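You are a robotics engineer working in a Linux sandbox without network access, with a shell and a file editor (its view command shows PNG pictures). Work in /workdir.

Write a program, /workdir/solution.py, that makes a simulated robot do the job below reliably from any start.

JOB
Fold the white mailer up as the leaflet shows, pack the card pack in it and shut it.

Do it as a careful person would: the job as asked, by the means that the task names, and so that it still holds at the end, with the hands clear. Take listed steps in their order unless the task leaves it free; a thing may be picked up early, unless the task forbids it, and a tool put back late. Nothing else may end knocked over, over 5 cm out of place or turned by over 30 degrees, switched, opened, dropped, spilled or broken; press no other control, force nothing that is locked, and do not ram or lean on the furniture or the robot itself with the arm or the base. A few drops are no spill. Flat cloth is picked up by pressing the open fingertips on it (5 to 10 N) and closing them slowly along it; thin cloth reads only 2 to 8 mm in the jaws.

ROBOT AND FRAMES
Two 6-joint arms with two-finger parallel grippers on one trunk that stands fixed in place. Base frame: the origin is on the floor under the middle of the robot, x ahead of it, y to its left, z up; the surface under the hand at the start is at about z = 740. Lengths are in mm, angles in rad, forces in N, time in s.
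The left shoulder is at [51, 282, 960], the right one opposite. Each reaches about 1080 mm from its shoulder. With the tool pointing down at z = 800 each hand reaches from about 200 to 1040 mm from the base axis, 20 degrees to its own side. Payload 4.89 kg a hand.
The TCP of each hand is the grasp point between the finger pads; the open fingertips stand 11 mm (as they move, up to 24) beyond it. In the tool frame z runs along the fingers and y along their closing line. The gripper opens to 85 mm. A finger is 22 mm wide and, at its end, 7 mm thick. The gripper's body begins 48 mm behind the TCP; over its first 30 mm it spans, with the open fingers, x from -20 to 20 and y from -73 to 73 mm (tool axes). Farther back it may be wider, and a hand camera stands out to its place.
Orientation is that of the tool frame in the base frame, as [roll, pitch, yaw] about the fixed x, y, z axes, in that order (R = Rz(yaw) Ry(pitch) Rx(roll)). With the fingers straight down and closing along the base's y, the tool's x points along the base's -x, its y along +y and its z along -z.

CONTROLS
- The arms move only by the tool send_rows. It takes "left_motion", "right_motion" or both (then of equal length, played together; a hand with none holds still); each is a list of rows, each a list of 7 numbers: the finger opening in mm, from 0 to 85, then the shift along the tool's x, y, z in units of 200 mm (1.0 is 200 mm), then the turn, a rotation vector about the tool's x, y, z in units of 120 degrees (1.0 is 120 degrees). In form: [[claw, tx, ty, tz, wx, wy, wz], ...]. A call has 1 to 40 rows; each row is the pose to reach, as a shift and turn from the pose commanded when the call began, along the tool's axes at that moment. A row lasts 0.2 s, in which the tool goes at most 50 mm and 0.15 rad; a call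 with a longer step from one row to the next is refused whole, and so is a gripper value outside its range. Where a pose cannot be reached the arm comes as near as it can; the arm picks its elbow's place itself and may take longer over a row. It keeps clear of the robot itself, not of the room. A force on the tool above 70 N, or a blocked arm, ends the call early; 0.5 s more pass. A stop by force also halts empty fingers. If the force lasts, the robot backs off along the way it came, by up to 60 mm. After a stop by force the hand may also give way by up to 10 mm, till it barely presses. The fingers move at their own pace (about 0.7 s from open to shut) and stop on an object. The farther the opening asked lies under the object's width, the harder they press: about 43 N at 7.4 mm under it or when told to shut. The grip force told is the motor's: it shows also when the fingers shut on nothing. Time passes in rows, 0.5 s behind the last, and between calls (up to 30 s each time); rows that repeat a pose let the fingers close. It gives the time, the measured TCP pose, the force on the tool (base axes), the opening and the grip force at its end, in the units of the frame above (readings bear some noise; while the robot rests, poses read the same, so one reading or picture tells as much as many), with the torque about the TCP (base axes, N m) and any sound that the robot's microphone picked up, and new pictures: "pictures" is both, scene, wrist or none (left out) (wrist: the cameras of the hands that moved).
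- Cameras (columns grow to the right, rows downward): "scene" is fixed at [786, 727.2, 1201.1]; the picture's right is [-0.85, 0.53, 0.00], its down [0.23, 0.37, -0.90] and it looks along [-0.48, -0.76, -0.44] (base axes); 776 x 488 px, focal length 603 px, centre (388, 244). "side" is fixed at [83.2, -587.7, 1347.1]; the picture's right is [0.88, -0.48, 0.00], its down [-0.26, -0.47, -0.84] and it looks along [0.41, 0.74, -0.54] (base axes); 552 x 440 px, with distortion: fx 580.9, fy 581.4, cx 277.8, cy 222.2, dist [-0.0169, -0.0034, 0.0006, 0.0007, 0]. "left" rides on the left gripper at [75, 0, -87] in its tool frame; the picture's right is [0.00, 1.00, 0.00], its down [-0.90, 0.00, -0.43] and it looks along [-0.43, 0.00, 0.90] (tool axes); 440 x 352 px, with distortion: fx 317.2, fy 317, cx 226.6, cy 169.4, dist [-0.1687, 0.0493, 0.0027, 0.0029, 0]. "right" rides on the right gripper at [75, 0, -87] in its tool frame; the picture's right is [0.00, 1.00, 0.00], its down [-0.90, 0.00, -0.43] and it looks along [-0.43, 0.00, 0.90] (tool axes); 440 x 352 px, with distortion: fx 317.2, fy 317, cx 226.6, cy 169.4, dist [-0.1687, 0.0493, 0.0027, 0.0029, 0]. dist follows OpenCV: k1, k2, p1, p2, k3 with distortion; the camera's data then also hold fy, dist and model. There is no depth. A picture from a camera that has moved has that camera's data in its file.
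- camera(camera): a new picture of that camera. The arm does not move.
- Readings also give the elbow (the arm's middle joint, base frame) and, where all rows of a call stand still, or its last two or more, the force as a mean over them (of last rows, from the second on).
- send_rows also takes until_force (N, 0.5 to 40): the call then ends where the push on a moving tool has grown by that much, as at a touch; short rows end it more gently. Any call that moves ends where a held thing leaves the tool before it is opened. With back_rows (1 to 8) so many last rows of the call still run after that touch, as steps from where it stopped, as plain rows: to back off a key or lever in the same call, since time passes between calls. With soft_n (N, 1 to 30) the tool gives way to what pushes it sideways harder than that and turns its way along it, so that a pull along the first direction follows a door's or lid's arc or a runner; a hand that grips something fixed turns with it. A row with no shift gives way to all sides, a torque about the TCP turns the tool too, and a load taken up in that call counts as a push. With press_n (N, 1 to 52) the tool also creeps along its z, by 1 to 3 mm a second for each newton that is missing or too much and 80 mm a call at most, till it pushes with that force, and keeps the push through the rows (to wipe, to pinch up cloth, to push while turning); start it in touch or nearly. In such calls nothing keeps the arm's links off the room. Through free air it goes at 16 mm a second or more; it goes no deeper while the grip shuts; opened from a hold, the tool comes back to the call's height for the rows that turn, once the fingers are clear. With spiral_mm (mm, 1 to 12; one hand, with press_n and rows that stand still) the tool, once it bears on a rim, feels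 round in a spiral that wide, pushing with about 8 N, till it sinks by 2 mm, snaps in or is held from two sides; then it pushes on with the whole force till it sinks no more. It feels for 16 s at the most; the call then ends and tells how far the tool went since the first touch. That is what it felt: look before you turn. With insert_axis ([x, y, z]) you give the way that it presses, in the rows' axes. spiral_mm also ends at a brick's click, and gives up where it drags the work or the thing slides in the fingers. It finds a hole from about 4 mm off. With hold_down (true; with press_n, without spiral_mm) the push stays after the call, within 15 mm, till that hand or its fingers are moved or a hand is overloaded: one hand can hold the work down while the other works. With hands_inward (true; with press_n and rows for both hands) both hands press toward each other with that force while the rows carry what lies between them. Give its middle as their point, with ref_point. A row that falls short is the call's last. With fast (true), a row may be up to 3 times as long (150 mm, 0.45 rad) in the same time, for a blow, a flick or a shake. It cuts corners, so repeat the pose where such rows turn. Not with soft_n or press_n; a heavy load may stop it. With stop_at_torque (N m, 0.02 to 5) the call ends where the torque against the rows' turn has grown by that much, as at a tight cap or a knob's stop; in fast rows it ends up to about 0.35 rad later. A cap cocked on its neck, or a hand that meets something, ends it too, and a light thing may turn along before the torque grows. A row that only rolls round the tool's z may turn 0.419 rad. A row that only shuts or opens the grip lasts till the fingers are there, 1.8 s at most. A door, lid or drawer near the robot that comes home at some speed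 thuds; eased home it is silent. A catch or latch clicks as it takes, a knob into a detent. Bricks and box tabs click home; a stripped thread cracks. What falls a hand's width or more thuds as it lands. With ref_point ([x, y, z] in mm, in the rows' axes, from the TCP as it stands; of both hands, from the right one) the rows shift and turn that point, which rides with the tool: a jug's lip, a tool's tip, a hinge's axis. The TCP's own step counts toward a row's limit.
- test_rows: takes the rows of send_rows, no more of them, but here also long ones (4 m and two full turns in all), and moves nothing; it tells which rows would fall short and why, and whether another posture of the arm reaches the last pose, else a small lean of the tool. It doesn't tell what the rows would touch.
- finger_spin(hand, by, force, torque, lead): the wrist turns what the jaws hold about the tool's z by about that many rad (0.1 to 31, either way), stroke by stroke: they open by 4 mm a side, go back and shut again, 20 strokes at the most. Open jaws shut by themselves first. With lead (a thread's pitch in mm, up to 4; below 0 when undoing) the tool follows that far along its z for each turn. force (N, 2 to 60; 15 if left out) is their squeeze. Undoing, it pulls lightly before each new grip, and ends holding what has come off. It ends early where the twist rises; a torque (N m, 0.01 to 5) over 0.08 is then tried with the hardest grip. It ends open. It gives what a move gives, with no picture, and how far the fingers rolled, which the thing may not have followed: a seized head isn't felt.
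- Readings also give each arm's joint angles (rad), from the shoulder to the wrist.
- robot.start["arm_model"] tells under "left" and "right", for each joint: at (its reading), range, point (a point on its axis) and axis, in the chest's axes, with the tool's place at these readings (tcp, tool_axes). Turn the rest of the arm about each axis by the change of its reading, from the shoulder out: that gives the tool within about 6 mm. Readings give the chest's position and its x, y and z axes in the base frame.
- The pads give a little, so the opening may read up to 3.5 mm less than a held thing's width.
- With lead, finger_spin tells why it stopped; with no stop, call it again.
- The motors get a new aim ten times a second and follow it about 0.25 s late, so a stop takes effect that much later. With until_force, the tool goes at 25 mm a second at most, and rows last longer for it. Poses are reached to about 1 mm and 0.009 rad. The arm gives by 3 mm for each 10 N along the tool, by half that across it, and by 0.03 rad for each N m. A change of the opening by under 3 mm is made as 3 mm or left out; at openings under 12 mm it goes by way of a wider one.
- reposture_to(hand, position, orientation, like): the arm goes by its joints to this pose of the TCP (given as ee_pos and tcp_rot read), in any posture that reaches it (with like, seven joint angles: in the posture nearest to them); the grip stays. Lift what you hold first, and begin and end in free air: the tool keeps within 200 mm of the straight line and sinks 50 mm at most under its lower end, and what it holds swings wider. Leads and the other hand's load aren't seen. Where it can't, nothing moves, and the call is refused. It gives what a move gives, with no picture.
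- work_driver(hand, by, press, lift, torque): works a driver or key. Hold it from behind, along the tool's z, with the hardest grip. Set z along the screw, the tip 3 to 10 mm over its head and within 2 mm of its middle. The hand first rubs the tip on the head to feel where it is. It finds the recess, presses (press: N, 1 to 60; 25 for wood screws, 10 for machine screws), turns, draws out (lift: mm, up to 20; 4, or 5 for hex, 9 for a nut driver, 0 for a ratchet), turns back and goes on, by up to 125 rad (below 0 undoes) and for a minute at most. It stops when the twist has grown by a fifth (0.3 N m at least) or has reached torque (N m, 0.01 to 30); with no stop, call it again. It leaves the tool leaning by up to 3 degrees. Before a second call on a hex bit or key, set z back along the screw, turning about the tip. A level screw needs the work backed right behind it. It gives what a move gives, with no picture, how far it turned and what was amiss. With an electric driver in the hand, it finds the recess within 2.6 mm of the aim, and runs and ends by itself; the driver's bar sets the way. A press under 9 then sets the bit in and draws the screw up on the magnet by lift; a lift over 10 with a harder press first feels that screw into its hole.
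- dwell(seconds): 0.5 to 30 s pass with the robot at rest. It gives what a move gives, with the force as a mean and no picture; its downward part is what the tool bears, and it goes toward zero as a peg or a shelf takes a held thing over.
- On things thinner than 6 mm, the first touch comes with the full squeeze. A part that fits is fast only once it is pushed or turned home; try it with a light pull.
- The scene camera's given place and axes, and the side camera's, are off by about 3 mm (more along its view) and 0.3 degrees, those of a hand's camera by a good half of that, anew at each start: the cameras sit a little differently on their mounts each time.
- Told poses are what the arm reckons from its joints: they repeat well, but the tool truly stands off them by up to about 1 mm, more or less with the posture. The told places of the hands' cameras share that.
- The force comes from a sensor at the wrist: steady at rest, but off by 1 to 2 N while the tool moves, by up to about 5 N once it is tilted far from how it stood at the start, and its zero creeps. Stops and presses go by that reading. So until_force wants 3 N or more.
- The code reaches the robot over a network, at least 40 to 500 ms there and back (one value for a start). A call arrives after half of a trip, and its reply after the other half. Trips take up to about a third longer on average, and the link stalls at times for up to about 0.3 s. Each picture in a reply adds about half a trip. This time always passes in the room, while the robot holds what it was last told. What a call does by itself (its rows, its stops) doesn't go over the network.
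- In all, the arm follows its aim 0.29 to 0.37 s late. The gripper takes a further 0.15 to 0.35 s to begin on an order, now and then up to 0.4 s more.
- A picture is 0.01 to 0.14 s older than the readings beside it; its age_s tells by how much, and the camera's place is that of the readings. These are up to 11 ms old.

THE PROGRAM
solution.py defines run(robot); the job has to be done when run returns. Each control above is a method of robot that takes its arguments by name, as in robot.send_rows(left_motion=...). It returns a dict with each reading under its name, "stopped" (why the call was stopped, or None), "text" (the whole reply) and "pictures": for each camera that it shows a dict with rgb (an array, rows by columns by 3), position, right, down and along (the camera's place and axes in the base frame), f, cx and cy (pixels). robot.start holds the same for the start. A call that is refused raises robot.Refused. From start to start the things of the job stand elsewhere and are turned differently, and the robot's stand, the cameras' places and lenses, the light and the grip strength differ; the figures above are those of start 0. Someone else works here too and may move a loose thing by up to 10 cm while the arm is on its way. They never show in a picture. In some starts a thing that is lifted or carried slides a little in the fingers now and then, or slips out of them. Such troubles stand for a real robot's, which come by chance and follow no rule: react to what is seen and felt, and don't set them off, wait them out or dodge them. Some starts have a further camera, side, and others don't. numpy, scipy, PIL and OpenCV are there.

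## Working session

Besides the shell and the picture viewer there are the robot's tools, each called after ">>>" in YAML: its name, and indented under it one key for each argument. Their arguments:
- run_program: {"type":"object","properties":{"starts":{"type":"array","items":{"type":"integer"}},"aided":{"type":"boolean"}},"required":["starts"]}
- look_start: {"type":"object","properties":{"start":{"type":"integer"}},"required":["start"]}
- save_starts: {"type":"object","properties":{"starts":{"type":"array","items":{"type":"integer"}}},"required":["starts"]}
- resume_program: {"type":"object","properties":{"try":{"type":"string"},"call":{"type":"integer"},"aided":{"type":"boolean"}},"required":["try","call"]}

Start 0 reads:
t: 0.0
left_ee_pos: [553.2, 252.1, 1046.9]
left_tcp_rot: [3.142, 0.0, 3.142]
left_contact_force: [0.0, 0.0, 0.0]
left_torque: [0.0, 0.0, 0.0]
left_width: 85.1
left_finger_force: 0.1
left_joint angles: [0.068, 0.054, 0.0, 1.763, 1.817, 1.571, 0.066]
left_elbow: [83.0, 411.0, 1384.0]
right_ee_pos: [545.6, -131.1, 1017.4]
right_tcp_rot: [3.142, 0.0, 3.14]
right_contact_force: [0.0, 0.0, 0.0]
right_torque: [0.0, 0.0, 0.0]
right_width: 85.1
right_finger_force: 0.0
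right_joint angles: [0.298, 0.178, 0.0, 1.7, 1.88, 1.571, 0.3]
right_elbow: [130.0, -391.2, 1377.9]
chest position: [0.1, -0.1, 960.1]
chest axes: [[1.0, 0.0, 0.0], [0.0, 1.0, 0.0], [0.0, 0.0, 1.0]]
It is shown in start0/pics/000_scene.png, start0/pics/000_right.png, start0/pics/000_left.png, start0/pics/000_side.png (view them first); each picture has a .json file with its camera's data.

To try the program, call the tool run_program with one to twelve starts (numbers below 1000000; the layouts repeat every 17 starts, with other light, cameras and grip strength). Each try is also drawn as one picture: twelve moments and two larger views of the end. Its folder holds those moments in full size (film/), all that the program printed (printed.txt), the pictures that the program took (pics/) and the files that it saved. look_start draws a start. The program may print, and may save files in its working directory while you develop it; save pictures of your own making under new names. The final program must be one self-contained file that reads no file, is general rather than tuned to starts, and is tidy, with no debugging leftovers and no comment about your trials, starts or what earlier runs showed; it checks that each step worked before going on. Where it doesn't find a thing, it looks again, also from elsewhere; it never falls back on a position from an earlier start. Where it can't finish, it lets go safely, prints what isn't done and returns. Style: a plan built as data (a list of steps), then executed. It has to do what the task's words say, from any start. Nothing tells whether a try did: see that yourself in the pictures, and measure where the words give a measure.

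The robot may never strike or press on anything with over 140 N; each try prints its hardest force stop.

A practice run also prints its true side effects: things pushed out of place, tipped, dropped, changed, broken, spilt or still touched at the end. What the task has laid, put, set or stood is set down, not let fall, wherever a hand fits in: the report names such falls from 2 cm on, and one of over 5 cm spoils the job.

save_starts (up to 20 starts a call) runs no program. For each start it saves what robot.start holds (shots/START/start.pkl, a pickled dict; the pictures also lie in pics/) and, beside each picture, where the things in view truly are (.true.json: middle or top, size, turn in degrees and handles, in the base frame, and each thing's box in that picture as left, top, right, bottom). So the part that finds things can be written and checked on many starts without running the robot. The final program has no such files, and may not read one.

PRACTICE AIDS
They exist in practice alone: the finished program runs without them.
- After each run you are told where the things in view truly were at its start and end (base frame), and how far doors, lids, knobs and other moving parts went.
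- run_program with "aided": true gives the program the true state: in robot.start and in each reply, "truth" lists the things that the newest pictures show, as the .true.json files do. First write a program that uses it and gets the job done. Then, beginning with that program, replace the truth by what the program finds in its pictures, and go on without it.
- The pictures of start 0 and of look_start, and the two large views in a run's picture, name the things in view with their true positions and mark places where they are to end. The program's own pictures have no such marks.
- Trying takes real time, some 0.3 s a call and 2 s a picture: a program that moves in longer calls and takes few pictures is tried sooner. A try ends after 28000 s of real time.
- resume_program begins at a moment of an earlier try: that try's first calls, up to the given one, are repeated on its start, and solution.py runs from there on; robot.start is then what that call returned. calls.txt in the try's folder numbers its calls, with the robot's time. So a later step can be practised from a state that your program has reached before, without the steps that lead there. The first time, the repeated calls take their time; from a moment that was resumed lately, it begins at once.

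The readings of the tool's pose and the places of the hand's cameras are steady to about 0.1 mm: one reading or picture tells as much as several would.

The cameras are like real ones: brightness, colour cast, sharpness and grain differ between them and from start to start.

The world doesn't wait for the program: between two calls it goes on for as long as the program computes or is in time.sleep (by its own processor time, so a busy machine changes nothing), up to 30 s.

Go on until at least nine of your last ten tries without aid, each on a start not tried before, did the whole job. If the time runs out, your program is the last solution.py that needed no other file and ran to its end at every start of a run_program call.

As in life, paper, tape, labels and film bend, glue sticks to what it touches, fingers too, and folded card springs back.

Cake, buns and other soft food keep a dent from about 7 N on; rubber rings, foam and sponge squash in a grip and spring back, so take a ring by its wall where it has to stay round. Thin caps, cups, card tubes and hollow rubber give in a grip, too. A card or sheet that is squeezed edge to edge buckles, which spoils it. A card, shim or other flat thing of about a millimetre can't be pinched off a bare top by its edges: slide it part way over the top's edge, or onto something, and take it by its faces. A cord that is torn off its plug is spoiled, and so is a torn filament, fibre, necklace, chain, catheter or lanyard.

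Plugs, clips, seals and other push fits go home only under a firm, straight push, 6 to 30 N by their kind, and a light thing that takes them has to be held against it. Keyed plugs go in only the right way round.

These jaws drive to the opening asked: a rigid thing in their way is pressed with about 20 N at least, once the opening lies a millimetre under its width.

```bash
cd /workdir; ls -laR . | head -60; cat start0/pics/*.json; nproc; free -g; python3 -V; pip list 2>/dev/null
```

```text
.:
total 16
drwxr-xr-x  4 agent agent 4096 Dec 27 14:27 .
drwxr-xr-x 22 root  root  4096 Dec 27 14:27 ..
drwxr-xr-x  2 agent agent 4096 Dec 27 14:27 pics
drwxr-xr-x  3 agent agent 4096 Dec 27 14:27 start0

./pics:
total 8
drwxr-xr-x 2 agent agent 4096 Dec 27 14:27 .
drwxr-xr-x 4 agent agent 4096 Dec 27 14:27 ..

./start0:
total 12
drwxr-xr-x 3 agent agent 4096 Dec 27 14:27 .
drwxr-xr-x 4 agent agent 4096 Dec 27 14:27 ..
drwxr-xr-x 2 agent agent 4096 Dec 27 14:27 pics

./start0/pics:
total 1228
drwxr-xr-x 2 agent agent   4096 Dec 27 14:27 .
drwxr-xr-x 3 agent agent   4096 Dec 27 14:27 ..
-rw-r--r-- 1 agent agent    273 Jan  1  1970 000_left.json
-rw-r--r-- 1 agent agent 181576 Jan  1  1970 000_left.png
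-rw-r--r-- 1 agent agent    274 Jan  1  1970 000_right.json
-rw-r--r-- 1 agent agent 210033 Jan  1  1970 000_right.png
-rw-r--r-- 1 agent agent    193 Jan  1  1970 000_scene.json
-rw-r--r-- 1 agent agent 511250 Jan  1  1970 000_scene.png
-rw-r--r-- 1 agent agent    275 Jan  1  1970 000_side.json
-rw-r--r-- 1 agent agent 322868 Jan  1  1970 000_side.png
{"position": [477.7, 252.9, 1134.4], "right": [0.0009, 1.0, -0.0007], "down": [0.9032, -0.0004, 0.4295], "along": [0.4295, -0.0011, -0.9032], "f": 317.2, "cx": 226.6, "cy": 169.4, "fy": 317.0, "dist": [-0.1687, 0.0493, 0.0027, 0.0029, 0], "model": "radial", "age_s": 0.055}{"position": [470.1, -130.6, 1104.9], "right": [0.0013, 1.0, -0.0009], "down": [0.9026, -0.0008, 0.4304], "along": [0.4304, -0.0014, -0.9026], "f": 317.2, "cx": 226.6, "cy": 169.4, "fy": 317.0, "dist": [-0.1687, 0.0493, 0.0027, 0.0029, 0], "model": "radial", "age_s": 0.045}{"position": [786.0, 727.2, 1201.1], "right": [-0.8456, 0.5339, 0.0], "down": [0.234, 0.3705, -0.8989], "along": [-0.4799, -0.76, -0.4382], "f": 603.4, "cx": 388.0, "cy": 244.0, "age_s": 0.041}{"position": [83.2, -587.7, 1347.1], "right": [0.8771, -0.4804, 0.0], "down": [-0.2573, -0.4697, -0.8445], "along": [0.4057, 0.7406, -0.5356], "f": 580.9, "cx": 277.8, "cy": 222.2, "fy": 581.4, "dist": [-0.0169, -0.0034, 0.0006, 0.0007, 0], "model": "radial", "age_s": 0.094}2
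               total        used        free      shared  buff/cache   available
Mem:               3           0           3           0           0           3
Swap:              0           0           0
Python 3.13.15
```

View /workdir/start0/pics/000_scene.png

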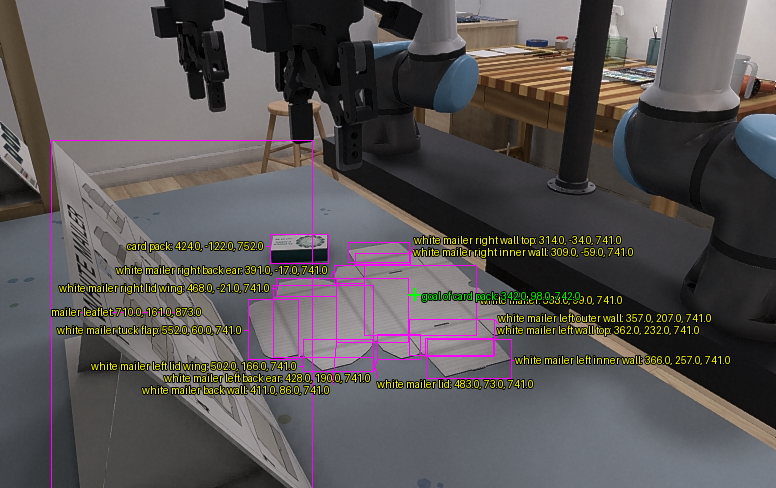

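View /workdir/start0/pics/000_right.png

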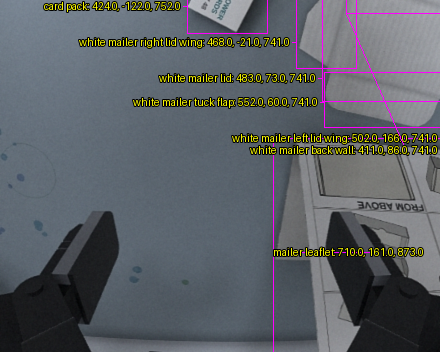

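View /workdir/start0/pics/000_left.png

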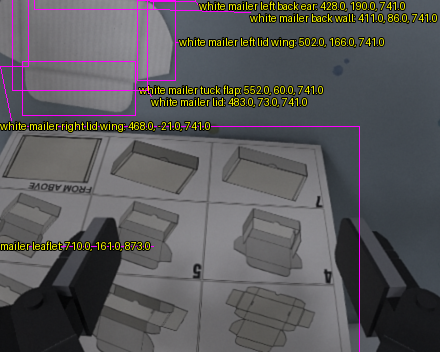

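View /workdir/start0/pics/000_side.png

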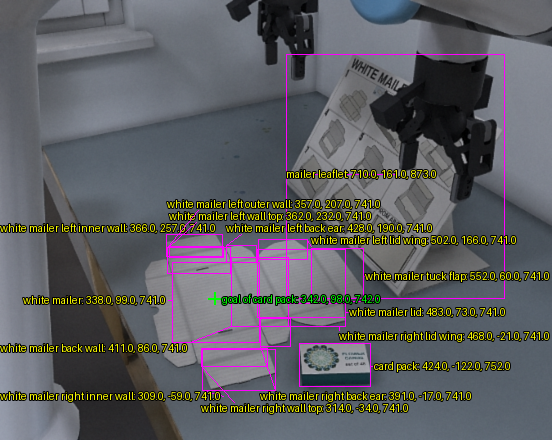

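>>> save_starts:
  starts: [0,1,2,3,4,5,6,7,8,9,10,11,12,13,14,15,16]

```text
shots/0: start.pkl, pics/000_scene.true.json, pics/000_right.true.json, pics/000_left.true.json, pics/000_side.true.json
shots/1: start.pkl, pics/000_scene.true.json, pics/000_right.true.json, pics/000_left.true.json, pics/000_side.true.json
shots/2: start.pkl, pics/000_scene.true.json, pics/000_right.true.json, pics/000_left.true.json, pics/000_side.true.json
shots/3: start.pkl, pics/000_scene.true.json, pics/000_right.true.json, pics/000_left.true.json, pics/000_side.true.json
shots/4: start.pkl, pics/000_scene.true.json, pics/000_right.true.json, pics/000_left.true.json, pics/000_side.true.json
shots/5: start.pkl, pics/000_scene.true.json, pics/000_right.true.json, pics/000_left.true.json, pics/000_side.true.json
shots/6: start.pkl, pics/000_scene.true.json, pics/000_right.true.json, pics/000_left.true.json, pics/000_side.true.json
shots/7: start.pkl, pics/000_scene.true.json, pics/000_right.true.json, pics/000_left.true.json, pics/000_side.true.json
shots/8: start.pkl, pics/000_scene.true.json, pics/000_right.true.json, pics/000_left.true.json, pics/000_side.true.json
shots/9: start.pkl, pics/000_scene.true.json, pics/000_right.true.json, pics/000_left.true.json, pics/000_side.true.json
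shots/10: start.pkl, pics/000_scene.true.json, pics/000_right.true.json, pics/000_left.true.json, pics/000_side.true.json
shots/11: start.pkl, pics/000_scene.true.json, pics/000_right.true.json, pics/000_left.true.json, pics/000_side.true.json
shots/12: start.pkl, pics/000_scene.true.json, pics/000_right.true.json, pics/000_left.true.json, pics/000_side.true.json
shots/13: start.pkl, pics/000_scene.true.json, pics/000_right.true.json, pics/000_left.true.json, pics/000_side.true.json
shots/14: start.pkl, pics/000_scene.true.json, pics/000_right.true.json, pics/000_left.true.json, pics/000_side.true.json
shots/15: start.pkl, pics/000_scene.true.json, pics/000_right.true.json, pics/000_left.true.json, pics/000_side.true.json
shots/16: start.pkl, pics/000_scene.true.json, pics/000_right.true.json, pics/000_left.true.json, pics/000_side.true.json
```

```bash
cd /workdir; ls -R shots/0 pics | head -40; python3 -c "
import json
for t in json.load(open('shots/0/pics/000_scene.true.json')) if isinstance(json.load(open('shots/0/pics/000_scene.true.json')),list) else [json.load(open('shots/0/pics/000_scene.true.json'))]: print(t)
"; python3 -c "
import pickle
d=pickle.load(open('shots/0/start.pkl','rb'))
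for k,v in d.items():
    if k=='pictures':
        for kk,vv in v.items(): print(kk,{a:(b if a!='rgb' else b.shape) for a,b in vv.items()})
    else: print(k,v)
"; python3 -c "import cv2,scipy,numpy,PIL; print(cv2.__version__,scipy.__version__,numpy.__version__)"; python3 -c "import matplotlib"; python3 -c "import mujoco"
```

```text
pics:

shots/0:
pics
start.pkl

shots/0/pics:
000_left.json
000_left.png
000_left.true.json
000_right.json
000_right.png
000_right.true.json
000_scene.json
000_scene.png
000_scene.true.json
000_side.json
000_side.png
000_side.true.json
{'time_s': 0.0, 'things': [{'name': 'white mailer', 'centre': [338.0, 99.0, 741.0], 'size': [171.0, 102.0, 2.0], 'yaw': -100.0, 'tilt': 0, 'foot_top_z': [740.0, 742.0], 'box': [364, 265, 476, 335]}, {'name': 'card pack', 'centre': [424.0, -122.0, 752.0], 'size': [92.0, 56.0, 24.0], 'yaw': -27.0, 'tilt': 0, 'foot_top_z': [740.0, 764.0], 'box': [270, 234, 328, 263]}, {'name': 'white mailer inside', 'top': [342.0, 98.0, 742.0], 'size': [132.0, 76.0], 'yaw': -100.0}, {'name': 'mailer leaflet', 'centre': [710.0, 161.0, 873.0], 'size': [420.0, 193.0, 265.0], 'yaw': -94.0, 'tilt': 0, 'foot_top_z': [740.0, 1005.0], 'box': [51, 140, 312, 488]}, {'name': 'white mailer right lid wing', 'centre': [468.0, -21.0, 741.0], 'handles': [[477.0, -36.0, 741.0]], 'moves': 'turns', 'axis': [-0.98, 0.18, 0.0], 'pivot': [469.0, -3.0, 741.0], 'now': 0.0, 'shut_open': [90.0, 0.0], 'box': [276, 278, 336, 296]}, {'name': 'white mailer left lid wing', 'centre': [502.0, 166.0, 741.0], 'handles': [[516.0, 177.0, 741.0]], 'moves': 'turns', 'axis': [0.98, -0.18, 0.0], 'pivot': [496.0, 149.0, 741.0], 'now': 0.0, 'shut_open': [90.0, 0.0], 'box': [303, 339, 373, 371]}, {'name': 'white mailer tuck flap', 'centre': [552.0, 60.0, 741.0], 'handles':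 [[565.0, 58.0, 741.0]], 'moves': 'turns', 'axis': [-0.18, -0.98, 0.0], 'pivot': [532.0, 64.0, 741.0], 'now': -0.0, 'shut_open': [90.0, 0.0], 'box': [248, 299, 298, 359]}, {'name': 'white mailer right back ear', 'centre': [391.0, -17.0, 741.0], 'handles': [[384.0, -34.0, 741.0]], 'moves': 'turns', 'axis': [-0.98, 0.18, 0.0], 'pivot': [397.0, 4.0, 741.0], 'now': 0.0, 'shut_open': [90.0, 0.0], 'box': [334, 265, 364, 283]}, {'name': 'white mailer left back ear', 'centre': [428.0, 190.0, 741.0], 'handles': [[427.0, 207.0, 741.0]], 'moves': 'turns', 'axis': [0.98, -0.18, 0.0], 'pivot': [426.0, 168.0, 741.0], 'now': 0.0, 'shut_open': [90.0, 0.0], 'box': [377, 334, 420, 359]}, {'name': 'white mailer lid', 'centre': [483.0, 73.0, 741.0], 'moves': 'turns', 'axis': [-0.18, -0.98, 0.0], 'pivot': [434.0, 82.0, 741.0], 'now': -0.0, 'shut_open': [90.0, 0.0], 'box': [273, 285, 373, 357]}, {'name': 'white mailer left inner wall', 'centre': [366.0, 257.0, 741.0], 'handles': [[369.0, 272.0, 741.0]], 'moves': 'turns', 'axis': [0.98, -0.18, 0.0], 'pivot': [362.0, 235.0, 741.0], 'now': 0.0, 'shut_open': [90.0, 0.0], 'box': [427, 339, 511, 378]}, {'name': 'white mailer left wall top', 'centre': [362.0, 232.0, 741.0], 'moves': 'turns', 'axis': [0.98, -0.18, 0.0], 'pivot': [361.0, 230.0, 741.0], 'now': -0.0, 'shut_open': [90.0, 0.0], 'box': [425, 338, 493, 356]}, {'name': 'white mailer left outer wall', 'centre': [357.0, 207.0, 741.0], 'moves': 'turns', 'axis': [0.98, -0.18, 0.0], 'pivot': [353.0, 184.0, 741.0], 'now': -0.0, 'shut_open': [90.0, 0.0], 'box': [409, 319, 494, 355]}, {'name': 'white mailer right inner wall', 'centre': [309.0, -59.0, 741.0], 'handles': [[306.0, -74.0, 741.0]], 'moves': 'turns', 'axis': [-0.98, 0.18, 0.0], 'pivot': [313.0, -36.0, 741.0], 'now': 0.0, 'shut_open': [90.0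, 0.0], 'box': [348, 242, 409, 262]}, {'name': 'white mailer right wall top', 'centre': [314.0, -34.0, 741.0], 'moves': 'turns', 'axis': [-0.98, 0.18, 0.0], 'pivot': [314.0, -31.0, 741.0], 'now': -0.0, 'shut_open': [90.0, 0.0], 'box': [355, 253, 410, 264]}, {'name': 'white mailer back wall', 'centre': [411.0, 86.0, 741.0], 'moves': 'turns', 'axis': [-0.18, -0.98, 0.0], 'pivot': [388.0, 90.0, 741.0], 'now': -0.0, 'shut_open': [90.0, 0.0], 'box': [336, 278, 408, 342]}]}
stopped None
text t: 0.0
left_ee_pos: [553.2, 252.1, 1046.9]
left_tcp_rot: [3.142, 0.0, 3.142]
left_contact_force: [0.0, 0.0, 0.0]
left_torque: [0.0, 0.0, 0.0]
left_width: 85.1
left_finger_force: 0.1
left_joint angles: [0.068, 0.054, 0.0, 1.763, 1.817, 1.571, 0.066]
left_elbow: [83.0, 411.0, 1384.0]
right_ee_pos: [545.6, -131.1, 1017.4]
right_tcp_rot: [3.142, 0.0, 3.14]
right_contact_force: [0.0, 0.0, 0.0]
right_torque: [0.0, 0.0, 0.0]
right_width: 85.1
right_finger_force: 0.0
right_joint angles: [0.298, 0.178, 0.0, 1.7, 1.88, 1.571, 0.3]
right_elbow: [130.0, -391.2, 1377.9]
chest position: [0.1, -0.1, 960.1]
chest axes: [[1.0, 0.0, 0.0], [0.0, 1.0, 0.0], [0.0, 0.0, 1.0]]
t 0.0
left_ee_pos [553.2, 252.1, 1046.9]
left_tcp_rot [3.142, 0.0, 3.142]
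left_contact_force [0.0, 0.0, 0.0]
left_torque [0.0, 0.0, 0.0]
left_width 85.1
left_finger_force 0.1
left_joint angles [0.068, 0.054, 0.0, 1.763, 1.817, 1.571, 0.066]
left_elbow [83.0, 411.0, 1384.0]
right_ee_pos [545.6, -131.1, 1017.4]
right_tcp_rot [3.142, 0.0, 3.14]
right_contact_force [0.0, 0.0, 0.0]
right_torque [0.0, 0.0, 0.0]
right_width 85.1
right_finger_force 0.0
right_joint angles [0.298, 0.178, 0.0, 1.7, 1.88, 1.571, 0.3]
right_elbow [130.0, -391.2, 1377.9]
chest position [0.1, -0.1, 960.1]
chest axes [[1.0, 0.0, 0.0], [0.0, 1.0, 0.0], [0.0, 0.0, 1.0]]
scene {'position': array([ 786. ,  727.2, 1201.1]), 'right': array([-0.8456,  0.5339,  0.    ]), 'down': array([ 0.234 ,  0.3705, -0.8989]), 'along': array([-0.4799, -0.76  , -0.4382]), 'f': 603.4, 'cx': 388.0, 'cy': 244.0, 'age_s': 0.041, 'rgb': (488, 776, 3)}
right {'position': array([ 470.1, -130.6, 1104.9]), 'right': array([ 1.3e-03,  1.0e+00, -9.0e-04]), 'down': array([ 9.026e-01, -8.000e-04,  4.304e-01]), 'along': array([ 0.4304, -0.0014, -0.9026]), 'f': 317.2, 'cx': 226.6, 'cy': 169.4, 'fy': 317.0, 'dist': array([-0.1687,  0.0493,  0.0027,  0.0029,  0.    ]), 'model': 'radial', 'age_s': 0.045, 'rgb': (352, 440, 3)}
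left {'position': array([ 477.7,  252.9, 1134.4]), 'right': array([ 9.e-04,  1.e+00, -7.e-04]), 'down': array([ 9.032e-01, -4.000e-04,  4.295e-01]), 'along': array([ 0.4295, -0.0011, -0.9032]), 'f': 317.2, 'cx': 226.6, 'cy': 169.4, 'fy': 317.0, 'dist': array([-0.1687,  0.0493,  0.0027,  0.0029,  0.    ]), 'model': 'radial', 'age_s': 0.055, 'rgb': (352, 440, 3)}
side {'position': array([  83.2, -587.7, 1347.1]), 'right': array([ 0.8771, -0.4804,  0.    ]), 'down': array([-0.2573, -0.4697, -0.8445]), 'along': array([ 0.4057,  0.7406, -0.5356]), 'f': 580.9, 'cx': 277.8, 'cy': 222.2, 'fy': 581.4, 'dist': array([-0.0169, -0.0034,  0.0006,  0.0007,  0.    ]), 'model': 'radial', 'age_s': 0.094, 'rgb': (440, 552, 3)}
arm_model {'left': {'at': [0.06772, 0.0548, 0.0, 1.76191, 1.81654, 1.57062, 0.06702], 'range': [[-2.96706, 2.96706], [-1.65806, 1.95477], [0.0, 0.0], [0.03491, 2.86234], [-1.15192, 4.76475], [-2.96706, 2.96706], [-3.05433, 3.05433]], 'point': [[60.0, 420.0, 0.0], [50.7, 282.3, 0.0], [50.7, 282.3, 0.0], [82.7, 411.4, 424.4], [462.1, 385.7, 328.9], [453.5, 259.0, 328.9], [553.2, 252.2, 228.9]], 'axis': [[0.0, 0.0, -1.0], [0.0677, 0.9977, 0.0], [0.0, 0.0, 0.0], [0.0677, 0.9977, 0.0], [-0.0677, -0.9977, 0.0], [0.9977, -0.0677, -0.0001], [0.0002, 0.0002, 1.0]], 'slides': [False, False, False, False, False, False, False], 'tcp': [553.2, 252.2, 86.9], 'tool_axes': [[-1.0, 0.0008, 0.0002], [0.0008, 1.0, -0.0002], [-0.0002, -0.0002, -1.0]]}, 'right': {'at': [0.2981, 0.17802, 0.0, 1.70082, 1.87937, 1.57167, 0.29932], 'range': [[-2.96706, 2.96706], [-1.65806, 1.95477], [0.0, 0.0], [0.03491, 2.86234], [-1.15192, 4.76475], [-2.96706, 2.96706], [-3.05433, 3.05433]], 'point': [[60.0, -420.0, 0.0], [19.5, -288.1, 0.0], [19.5, -288.1, 0.0], [129.9, -391.2, 418.3], [487.0, -281.5, 299.4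], [449.7, -160.1, 299.4], [545.4, -130.8, 199.5]], 'axis': [[0.0, 0.0, 1.0], [-0.2936, 0.9559, 0.0], [0.0, 0.0, 0.0], [-0.2936, 0.9559, 0.0], [0.2936, -0.9559, 0.0], [-0.9559, -0.2936, -0.0006], [0.0008, -0.0006, -1.0]], 'slides': [False, False, False, False, False, False, False], 'tcp': [545.5, -130.9, 57.5], 'tool_axes': [[-1.0, 0.0014, -0.0008], [0.0014, 1.0, -0.0006], [0.0008, -0.0006, -1.0]]}}
4.12.0 1.16.1 2.3.5Traceback (most recent call last):
  File "<string>", line 1, in <module>
    import matplotlib
ModuleNotFoundError: No module named 'matplotlib'
```

```bash
cd /workdir; python3 -c "import mujoco; print(mujoco.__version__)"; python3 - <<'E'
import json,glob,pickle
import numpy as np
for s in range(17):
    T={}
    for f in glob.glob(f'shots/{s}/pics/*.true.json'):
        for t in json.load(open(f))['things']: T[t['name']]=t
    d=pickle.load(open(f'shots/{s}/start.pkl','rb'))
    print(s,list(d['pictures']),d['left_ee_pos'],d['right_ee_pos'],d['chest position'])
    for n,t in T.items():
        if 'moves' not in t: print('   ',n,t.get('centre',t.get('top')),t['size'],t['yaw'])
    print('   ',[n.replace('white mailer ','') for n,t in T.items() if 'moves' in t].__len__())
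E
```

```text
3.10.0
0 ['scene', 'right', 'left', 'side'] [553.2, 252.1, 1046.9] [545.6, -131.1, 1017.4] [0.1, -0.1, 960.1]
    white mailer [338.0, 99.0, 741.0] [171.0, 102.0, 2.0] -100.0
    card pack [424.0, -122.0, 752.0] [92.0, 56.0, 24.0] -27.0
    white mailer inside [342.0, 98.0, 742.0] [132.0, 76.0] -100.0
    mailer leaflet [710.0, 161.0, 873.0] [420.0, 193.0, 265.0] -94.0
    12
1 ['scene', 'right', 'left', 'side'] [582.1, 485.4, 1031.2] [606.4, -84.5, 1045.9] [0.2, 0.0, 960.0]
    white mailer [324.0, 139.0, 741.0] [171.0, 102.0, 2.0] -95.0
    card pack [386.0, -121.0, 752.0] [92.0, 56.0, 24.0] 122.0
    white mailer inside [328.0, 138.0, 742.0] [132.0, 76.0] -95.0
    mailer leaflet [713.0, 101.0, 873.0] [420.0, 193.0, 265.0] -99.0
    12
2 ['scene', 'right', 'left', 'side'] [482.8, 444.8, 986.8] [547.8, -117.2, 1076.6] [-0.1, -0.0, 960.1]
    white mailer [419.0, 207.0, 741.0] [171.0, 102.0, 2.0] -82.0
    card pack [487.0, -126.0, 752.0] [92.0, 56.0, 24.0] -170.0
    white mailer inside [423.0, 207.0, 742.0] [132.0, 76.0] -82.0
    13
3 ['scene', 'right', 'left', 'side'] [486.8, 391.9, 1025.9] [550.8, -102.9, 990.7] [0.0, 0.0, 959.9]
    white mailer [320.0, 139.0, 741.0] [171.0, 102.0, 2.0] -95.0
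    card pack [418.0, -101.0, 752.0] [92.0, 56.0, 24.0] -20.0
    white mailer inside [324.0, 139.0, 742.0] [132.0, 76.0] -95.0
    mailer leaflet [717.0, 219.0, 873.0] [420.0, 193.0, 265.0] -81.0
    12
4 ['scene', 'right', 'left', 'side'] [613.0, 357.8, 1033.0] [629.3, -65.2, 996.7] [0.0, 0.1, 960.1]
    white mailer [430.0, 186.0, 741.0] [171.0, 102.0, 2.0] -115.0
    card pack [519.0, -171.0, 752.0] [92.0, 56.0, 24.0] 56.0
    white mailer inside [434.0, 185.0, 742.0] [132.0, 76.0] -115.0
    mailer leaflet [837.0, 109.0, 873.0] [420.0, 193.0, 265.0] -70.0
    12
5 ['scene', 'right', 'left', 'side'] [527.3, 453.8, 1006.0] [561.0, -2.4, 1022.9] [-0.1, 0.1, 960.1]
    white mailer [392.0, 247.0, 741.0] [171.0, 102.0, 2.0] -57.0
    card pack [416.0, -72.0, 752.0] [92.0, 56.0, 24.0] -48.0
    white mailer inside [396.0, 249.0, 742.0] [132.0, 76.0] -57.0
    mailer leaflet [738.0, 175.0, 873.0] [420.0, 193.0, 265.0] -87.0
    12
6 ['scene', 'right', 'left', 'side'] [658.6, 452.9, 976.9] [543.1, -138.7, 1046.3] [-0.1, 0.2, 960.1]
    white mailer [340.0, 148.0, 741.0] [171.0, 102.0, 2.0] -84.0
    card pack [360.0, -118.0, 752.0] [92.0, 56.0, 24.0] 82.0
    white mailer inside [344.0, 149.0, 742.0] [132.0, 76.0] -84.0
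    mailer leaflet [746.0, 199.0, 873.0] [420.0, 193.0, 265.0] -85.0
    12
7 ['scene', 'right', 'left', 'side'] [528.8, 186.2, 1047.6] [518.0, -215.2, 1057.6] [0.0, 0.0, 960.1]
    white mailer [380.0, 87.0, 741.0] [171.0, 102.0, 2.0] -84.0
    card pack [448.0, -260.0, 752.0] [92.0, 56.0, 24.0] -14.0
    white mailer inside [384.0, 87.0, 742.0] [132.0, 76.0] -84.0
    mailer leaflet [752.0, 49.0, 873.0] [420.0, 193.0, 265.0] -89.0
    12
8 ['scene', 'right', 'left', 'side'] [462.4, 393.0, 997.9] [557.9, -63.2, 1055.3] [-0.1, 0.1, 960.0]
    white mailer [342.0, 172.0, 741.0] [171.0, 102.0, 2.0] -104.0
    card pack [381.0, -157.0, 752.0] [92.0, 56.0, 24.0] -73.0
    white mailer inside [346.0, 171.0, 742.0] [132.0, 76.0] -104.0
    mailer leaflet [729.0, 63.0, 873.0] [420.0, 193.0, 265.0] -90.0
    12
9 ['scene', 'right', 'left', 'side'] [671.2, 312.9, 1049.3] [529.8, -184.2, 1073.7] [0.0, 0.1, 959.9]
    white mailer [359.0, 100.0, 741.0] [171.0, 102.0, 2.0] -65.0
    card pack [303.0, -202.0, 752.0] [92.0, 56.0, 24.0] -165.0
    white mailer inside [363.0, 102.0, 742.0] [132.0, 76.0] -65.0
    mailer leaflet [745.0, 184.0, 873.0] [420.0, 193.0, 265.0] -73.0
    11
10 ['scene', 'right', 'left', 'side'] [438.1, 476.4, 1013.7] [555.8, 73.8, 1045.9] [0.2, 0.1, 960.0]
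    white mailer [396.0, 278.0, 741.0] [171.0, 102.0, 2.0] -69.0
    card pack [420.0, -61.0, 752.0] [92.0, 56.0, 24.0] 54.0
    white mailer inside [400.0, 280.0, 742.0] [132.0, 76.0] -69.0
    mailer leaflet [758.0, 154.0, 873.0] [420.0, 193.0, 265.0] -104.0
    12
11 ['scene', 'right', 'left', 'side'] [599.8, 493.9, 975.7] [549.9, -108.8, 1053.6] [0.0, 0.1, 960.1]
    white mailer [322.0, 181.0, 741.0] [171.0, 102.0, 2.0] -65.0
    card pack [364.0, -164.0, 752.0] [92.0, 56.0, 24.0] -163.0
    white mailer inside [325.0, 182.0, 742.0] [132.0, 76.0] -65.0
    mailer leaflet [719.0, 118.0, 873.0] [420.0, 193.0, 265.0] -83.0
    12
12 ['scene', 'right', 'left', 'side'] [515.2, 433.1, 1014.2] [550.6, -105.7, 997.3] [-0.1, 0.0, 960.3]
    white mailer [331.0, 176.0, 741.0] [171.0, 102.0, 2.0] -97.0
    card pack [364.0, -156.0, 752.0] [92.0, 56.0, 24.0] -63.0
    white mailer inside [335.0, 176.0, 742.0] [132.0, 76.0] -97.0
    mailer leaflet [730.0, 88.0, 873.0] [420.0, 193.0, 265.0] -81.0
    12
13 ['scene', 'right', 'left', 'side'] [531.8, 415.7, 1041.7] [618.2, -74.9, 981.6] [0.2, 0.3, 960.0]
    white mailer [439.0, 173.0, 741.0] [171.0, 102.0, 2.0] -93.0
    card pack [502.0, -143.0, 752.0] [92.0, 56.0, 24.0] -71.0
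    white mailer inside [443.0, 173.0, 742.0] [132.0, 76.0] -93.0
    mailer leaflet [818.0, 147.0, 873.0] [420.0, 193.0, 265.0] -109.0
    12
14 ['scene', 'right', 'left', 'side'] [642.4, 369.0, 1071.6] [547.4, -121.2, 1070.0] [-0.1, -0.1, 960.0]
    white mailer [371.0, 117.0, 741.0] [171.0, 102.0, 2.0] -30.0
    card pack [386.0, -132.0, 752.0] [92.0, 56.0, 24.0] -51.0
    white mailer inside [373.0, 121.0, 742.0] [132.0, 76.0] -30.0
    mailer leaflet [748.0, 193.0, 873.0] [420.0, 193.0, 265.0] -101.0
    11
15 ['scene', 'right', 'left', 'side'] [699.8, 381.0, 988.9] [555.1, -79.0, 1038.6] [-0.0, 0.0, 960.0]
    white mailer [452.0, 161.0, 741.0] [171.0, 102.0, 2.0] -98.0
    card pack [512.0, -116.0, 752.0] [92.0, 56.0, 24.0] 49.0
    white mailer inside [455.0, 161.0, 742.0] [132.0, 76.0] -98.0
    mailer leaflet [824.0, 76.0, 873.0] [420.0, 193.0, 265.0] -109.0
    12
16 ['scene', 'right', 'left', 'side'] [674.8, 380.3, 1064.5] [588.7, -136.4, 1000.6] [0.0, -0.0, 960.1]
    white mailer [375.0, 129.0, 741.0] [171.0, 102.0, 2.0] -116.0
    card pack [469.0, -164.0, 752.0] [92.0, 56.0, 24.0] -90.0
    white mailer inside [379.0, 127.0, 742.0] [132.0, 76.0] -116.0
    mailer leaflet [800.0, 114.0, 873.0] [420.0, 193.0, 265.0] -103.0
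    12
```

View /workdir/shots/0/pics/000_side.png

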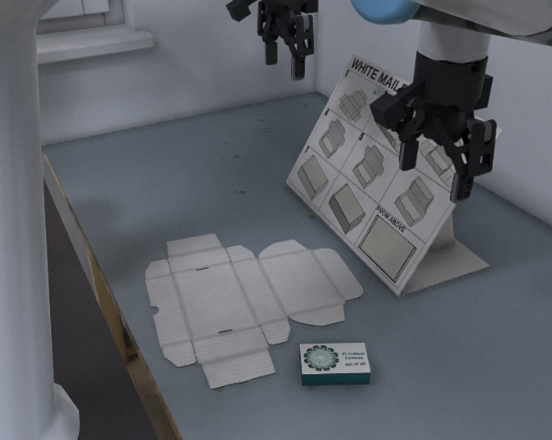

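View /workdir/shots/0/pics/000_scene.png

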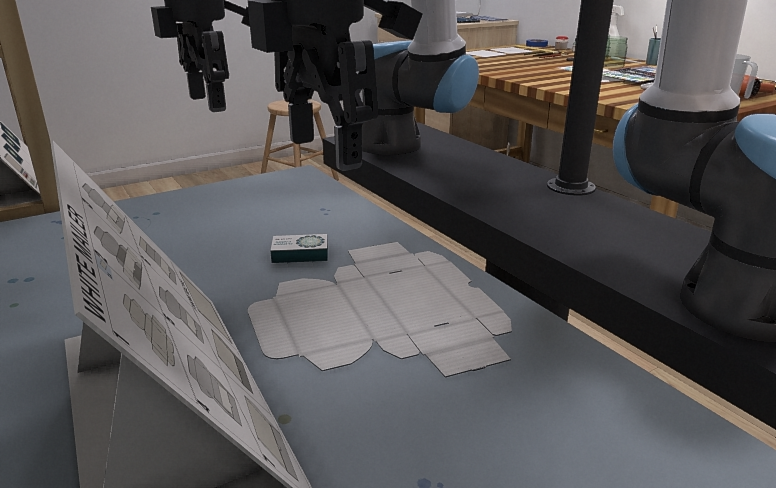

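```bash
cd /workdir; mkdir -p tmp; python3 - <<'E'
import cv2,numpy as np
for cam,sc in (('side',0.7),('scene',0.5)):
    ims=[]
    for s in range(17):
        im=cv2.imread(f'shots/{s}/pics/000_{cam}.png')
        im=cv2.resize(im,(386,308) if cam=='side' else (388,244),interpolation=cv2.INTER_AREA)
        cv2.putText(im,str(s),(5,20),0,0.7,(0,255,255),2)
        ims.append(im)
    while len(ims)%5: ims.append(ims[0]*0)
    cv2.imwrite(f'tmp/all_{cam}.png',np.vstack([np.hstack(ims[i:i+5]) for i in range(0,len(ims),5)]))
E
python3 - <<'E'
import json,glob,pickle
for s in (2,):
    T={}
    for f in glob.glob(f'/workdir/shots/{s}/pics/*.true.json'):
        for t in json.load(open(f))['things']: T[t['name']]=t
    for n,t in T.items(): print(t)
for s in range(17):
    d=pickle.load(open(f'/workdir/shots/{s}/start.pkl','rb'))
    print(s,[(k,v['position'].round().tolist(),v['rgb'].shape[:2],v['f']) for k,v in d['pictures'].items() if k in('scene','side')], d['pictures']['left']['f'],d['pictures']['left']['rgb'].shape)
E
```

```text
{'name': 'white mailer', 'centre': [419.0, 207.0, 741.0], 'size': [171.0, 102.0, 2.0], 'yaw': -82.0, 'tilt': 0, 'foot_top_z': [740.0, 742.0], 'box': [-8, -20, 93, 97]}
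{'name': 'card pack', 'centre': [487.0, -126.0, 752.0], 'size': [92.0, 56.0, 24.0], 'yaw': -170.0, 'tilt': 0, 'foot_top_z': [740.0, 764.0]}
{'name': 'white mailer inside', 'top': [423.0, 207.0, 742.0], 'size': [132.0, 76.0], 'yaw': -82.0}
{'name': 'white mailer left inner wall', 'centre': [396.0, 366.0, 741.0], 'handles': [[394.0, 381.0, 741.0]], 'moves': 'turns', 'axis': [0.99, 0.15, 0.0], 'pivot': [399.0, 343.0, 741.0], 'now': 0.0, 'shut_open': [90.0, 0.0], 'box': [108, -25, 177, 66]}
{'name': 'white mailer left back ear', 'centre': [476.0, 322.0, 741.0], 'handles': [[470.0, 338.0, 741.0]], 'moves': 'turns', 'axis': [0.99, 0.15, 0.0], 'pivot': [481.0, 300.0, 741.0], 'now': 0.0, 'shut_open': [90.0, 0.0], 'box': [83, 70, 134, 118]}
{'name': 'white mailer left wall top', 'centre': [400.0, 341.0, 741.0], 'moves': 'turns', 'axis': [0.99, 0.15, 0.0], 'pivot': [400.0, 338.0, 741.0], 'now': -0.0, 'shut_open': [90.0, 0.0], 'box': [102, -23, 137, 66]}
{'name': 'white mailer left lid wing', 'centre': [554.0, 322.0, 741.0], 'handles': [[563.0, 338.0, 741.0]], 'moves': 'turns', 'axis': [0.99, 0.15, 0.0], 'pivot': [554.0, 305.0, 741.0], 'now': 0.0, 'shut_open': [90.0, 0.0], 'box': [92, 120, 144, 194]}
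{'name': 'white mailer left outer wall', 'centre': [403.0, 315.0, 741.0], 'moves': 'turns', 'axis': [0.99, 0.15, 0.0], 'pivot': [407.0, 292.0, 741.0], 'now': -0.0, 'shut_open': [90.0, 0.0], 'box': [55, -23, 134, 78]}
{'name': 'white mailer left front ear', 'centre': [332.0, 300.0, 741.0], 'handles': [[333.0, 318.0, 741.0]], 'moves': 'turns', 'axis': [0.99, 0.15, 0.0], 'pivot': [333.0, 278.0, 741.0], 'now': -0.0, 'shut_open': [90.0, 0.0]}
{'name': 'white mailer back wall', 'centre': [493.0, 218.0, 741.0], 'moves': 'turns', 'axis': [0.15, -0.99, 0.0], 'pivot': [470.0, 214.0, 741.0], 'now': -0.0, 'shut_open': [90.0, 0.0], 'box': [-10, 76, 99, 139]}
{'name': 'white mailer lid', 'centre': [566.0, 228.0, 741.0], 'moves': 'turns', 'axis': [0.15, -0.99, 0.0], 'pivot': [516.0, 221.0, 741.0], 'now': -0.0, 'shut_open': [90.0, 0.0], 'box': [-10, 118, 118, 212]}
{'name': 'white mailer tuck flap', 'centre': [635.0, 238.0, 741.0], 'handles': [[648.0, 241.0, 741.0]], 'moves': 'turns', 'axis': [0.15, -0.99, 0.0], 'pivot': [615.0, 236.0, 741.0], 'now': -0.0, 'shut_open': [90.0, 0.0], 'box': [15, 196, 120, 236]}
{'name': 'white mailer front wall', 'centre': [346.0, 196.0, 741.0], 'moves': 'turns', 'axis': [-0.15, 0.99, 0.0], 'pivot': [369.0, 199.0, 741.0], 'now': 0.0, 'shut_open': [90.0, 0.0], 'box': [0, -12, 12, -9]}
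{'name': 'white mailer right inner wall', 'centre': [443.0, 48.0, 741.0], 'handles': [[445.0, 33.0, 741.0]], 'moves': 'turns', 'axis': [-0.99, -0.15, 0.0], 'pivot': [439.0, 71.0, 741.0], 'now': 0.0, 'shut_open': [90.0, 0.0]}
{'name': 'white mailer right wall top', 'centre': [439.0, 73.0, 741.0], 'moves': 'turns', 'axis': [-0.99, -0.15, 0.0], 'pivot': [439.0, 75.0, 741.0], 'now': -0.0, 'shut_open': [90.0, 0.0]}
{'name': 'white mailer right lid wing', 'centre': [581.0, 135.0, 741.0], 'handles': [[595.0, 123.0, 741.0]], 'moves': 'turns', 'axis': [-0.99, -0.15, 0.0], 'pivot': [576.0, 152.0, 741.0], 'now': 0.0, 'shut_open': [90.0, 0.0], 'box': [-10, 163, 10, 207]}
0 [('scene', [786.0, 727.0, 1201.0], (488, 776), 603.4), ('side', [83.0, -588.0, 1347.0], (440, 552), 580.9)] 317.2 (352, 440, 3)
1 [('scene', [-326.0, -317.0, 1162.0], (488, 776), 670.4), ('side', [-265.0, -302.0, 1856.0], (440, 552), 580.9)] 317.2 (352, 440, 3)
2 [('scene', [201.0, -588.0, 1241.0], (488, 776), 639.8), ('side', [922.0, -284.0, 1471.0], (440, 552), 444.0)] 317.2 (352, 440, 3)
3 [('scene', [34.0, 834.0, 1121.0], (488, 776), 670.4), ('side', [769.0, 333.0, 1577.0], (440, 552), 418.7)] 317.2 (352, 440, 3)
4 [('scene', [412.0, -736.0, 1170.0], (488, 776), 663.7), ('side', [72.0, 634.0, 1361.0], (440, 552), 483.6)] 317.2 (352, 440, 3)
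5 [('scene', [208.0, -592.0, 1099.0], (488, 776), 670.4), ('side', [16.0, 706.0, 1369.0], (440, 552), 466.9)] 317.2 (352, 440, 3)
6 [('scene', [116.0, -664.0, 1134.0], (488, 776), 670.4), ('side', [503.0, -1248.0, 1747.0], (440, 552), 580.9)] 317.2 (352, 440, 3)
7 [('scene', [232.0, -770.0, 1131.0], (488, 776), 658.1), ('side', [151.0, 555.0, 1435.0], (440, 552), 540.8)] 317.2 (352, 440, 3)
8 [('scene', [172.0, -660.0, 1116.0], (488, 776), 650.9), ('side', [834.0, 288.0, 1532.0], (440, 552), 448.1)] 317.2 (352, 440, 3)
9 [('scene', [302.0, -808.0, 1243.0], (488, 776), 670.4), ('side', [42.0, -1345.0, 1766.0], (440, 552), 580.9)] 317.2 (352, 440, 3)
10 [('scene', [-188.0, -286.0, 1184.0], (488, 776), 670.4), ('side', [917.0, 623.0, 1392.0], (440, 552), 495.3)] 317.2 (352, 440, 3)
11 [('scene', [66.0, -973.0, 1341.0], (488, 776), 670.4), ('side', [861.0, 433.0, 1577.0], (440, 552), 489.4)] 317.2 (352, 440, 3)
12 [('scene', [241.0, -680.0, 1225.0], (488, 776), 632.4), ('side', [104.0, 768.0, 1402.0], (440, 552), 580.9)] 317.2 (352, 440, 3)
13 [('scene', [143.0, 796.0, 1228.0], (488, 776), 630.5), ('side', [39.0, -98.0, 1582.0], (440, 552), 545.1)] 317.2 (352, 440, 3)
14 [('scene', [246.0, -734.0, 1079.0], (488, 776), 670.4), ('side', [24.0, -259.0, 1600.0], (440, 552), 536.5)] 317.2 (352, 440, 3)
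15 [('scene', [192.0, 814.0, 1126.0], (488, 776), 640.3), ('side', [72.0, -177.0, 1533.0], (440, 552), 552.3)] 317.2 (352, 440, 3)
16 [('scene', [78.0, -618.0, 1260.0], (488, 776), 670.4), ('side', [257.0, 700.0, 1491.0], (440, 552), 580.9)] 317.2 (352, 440, 3)
```

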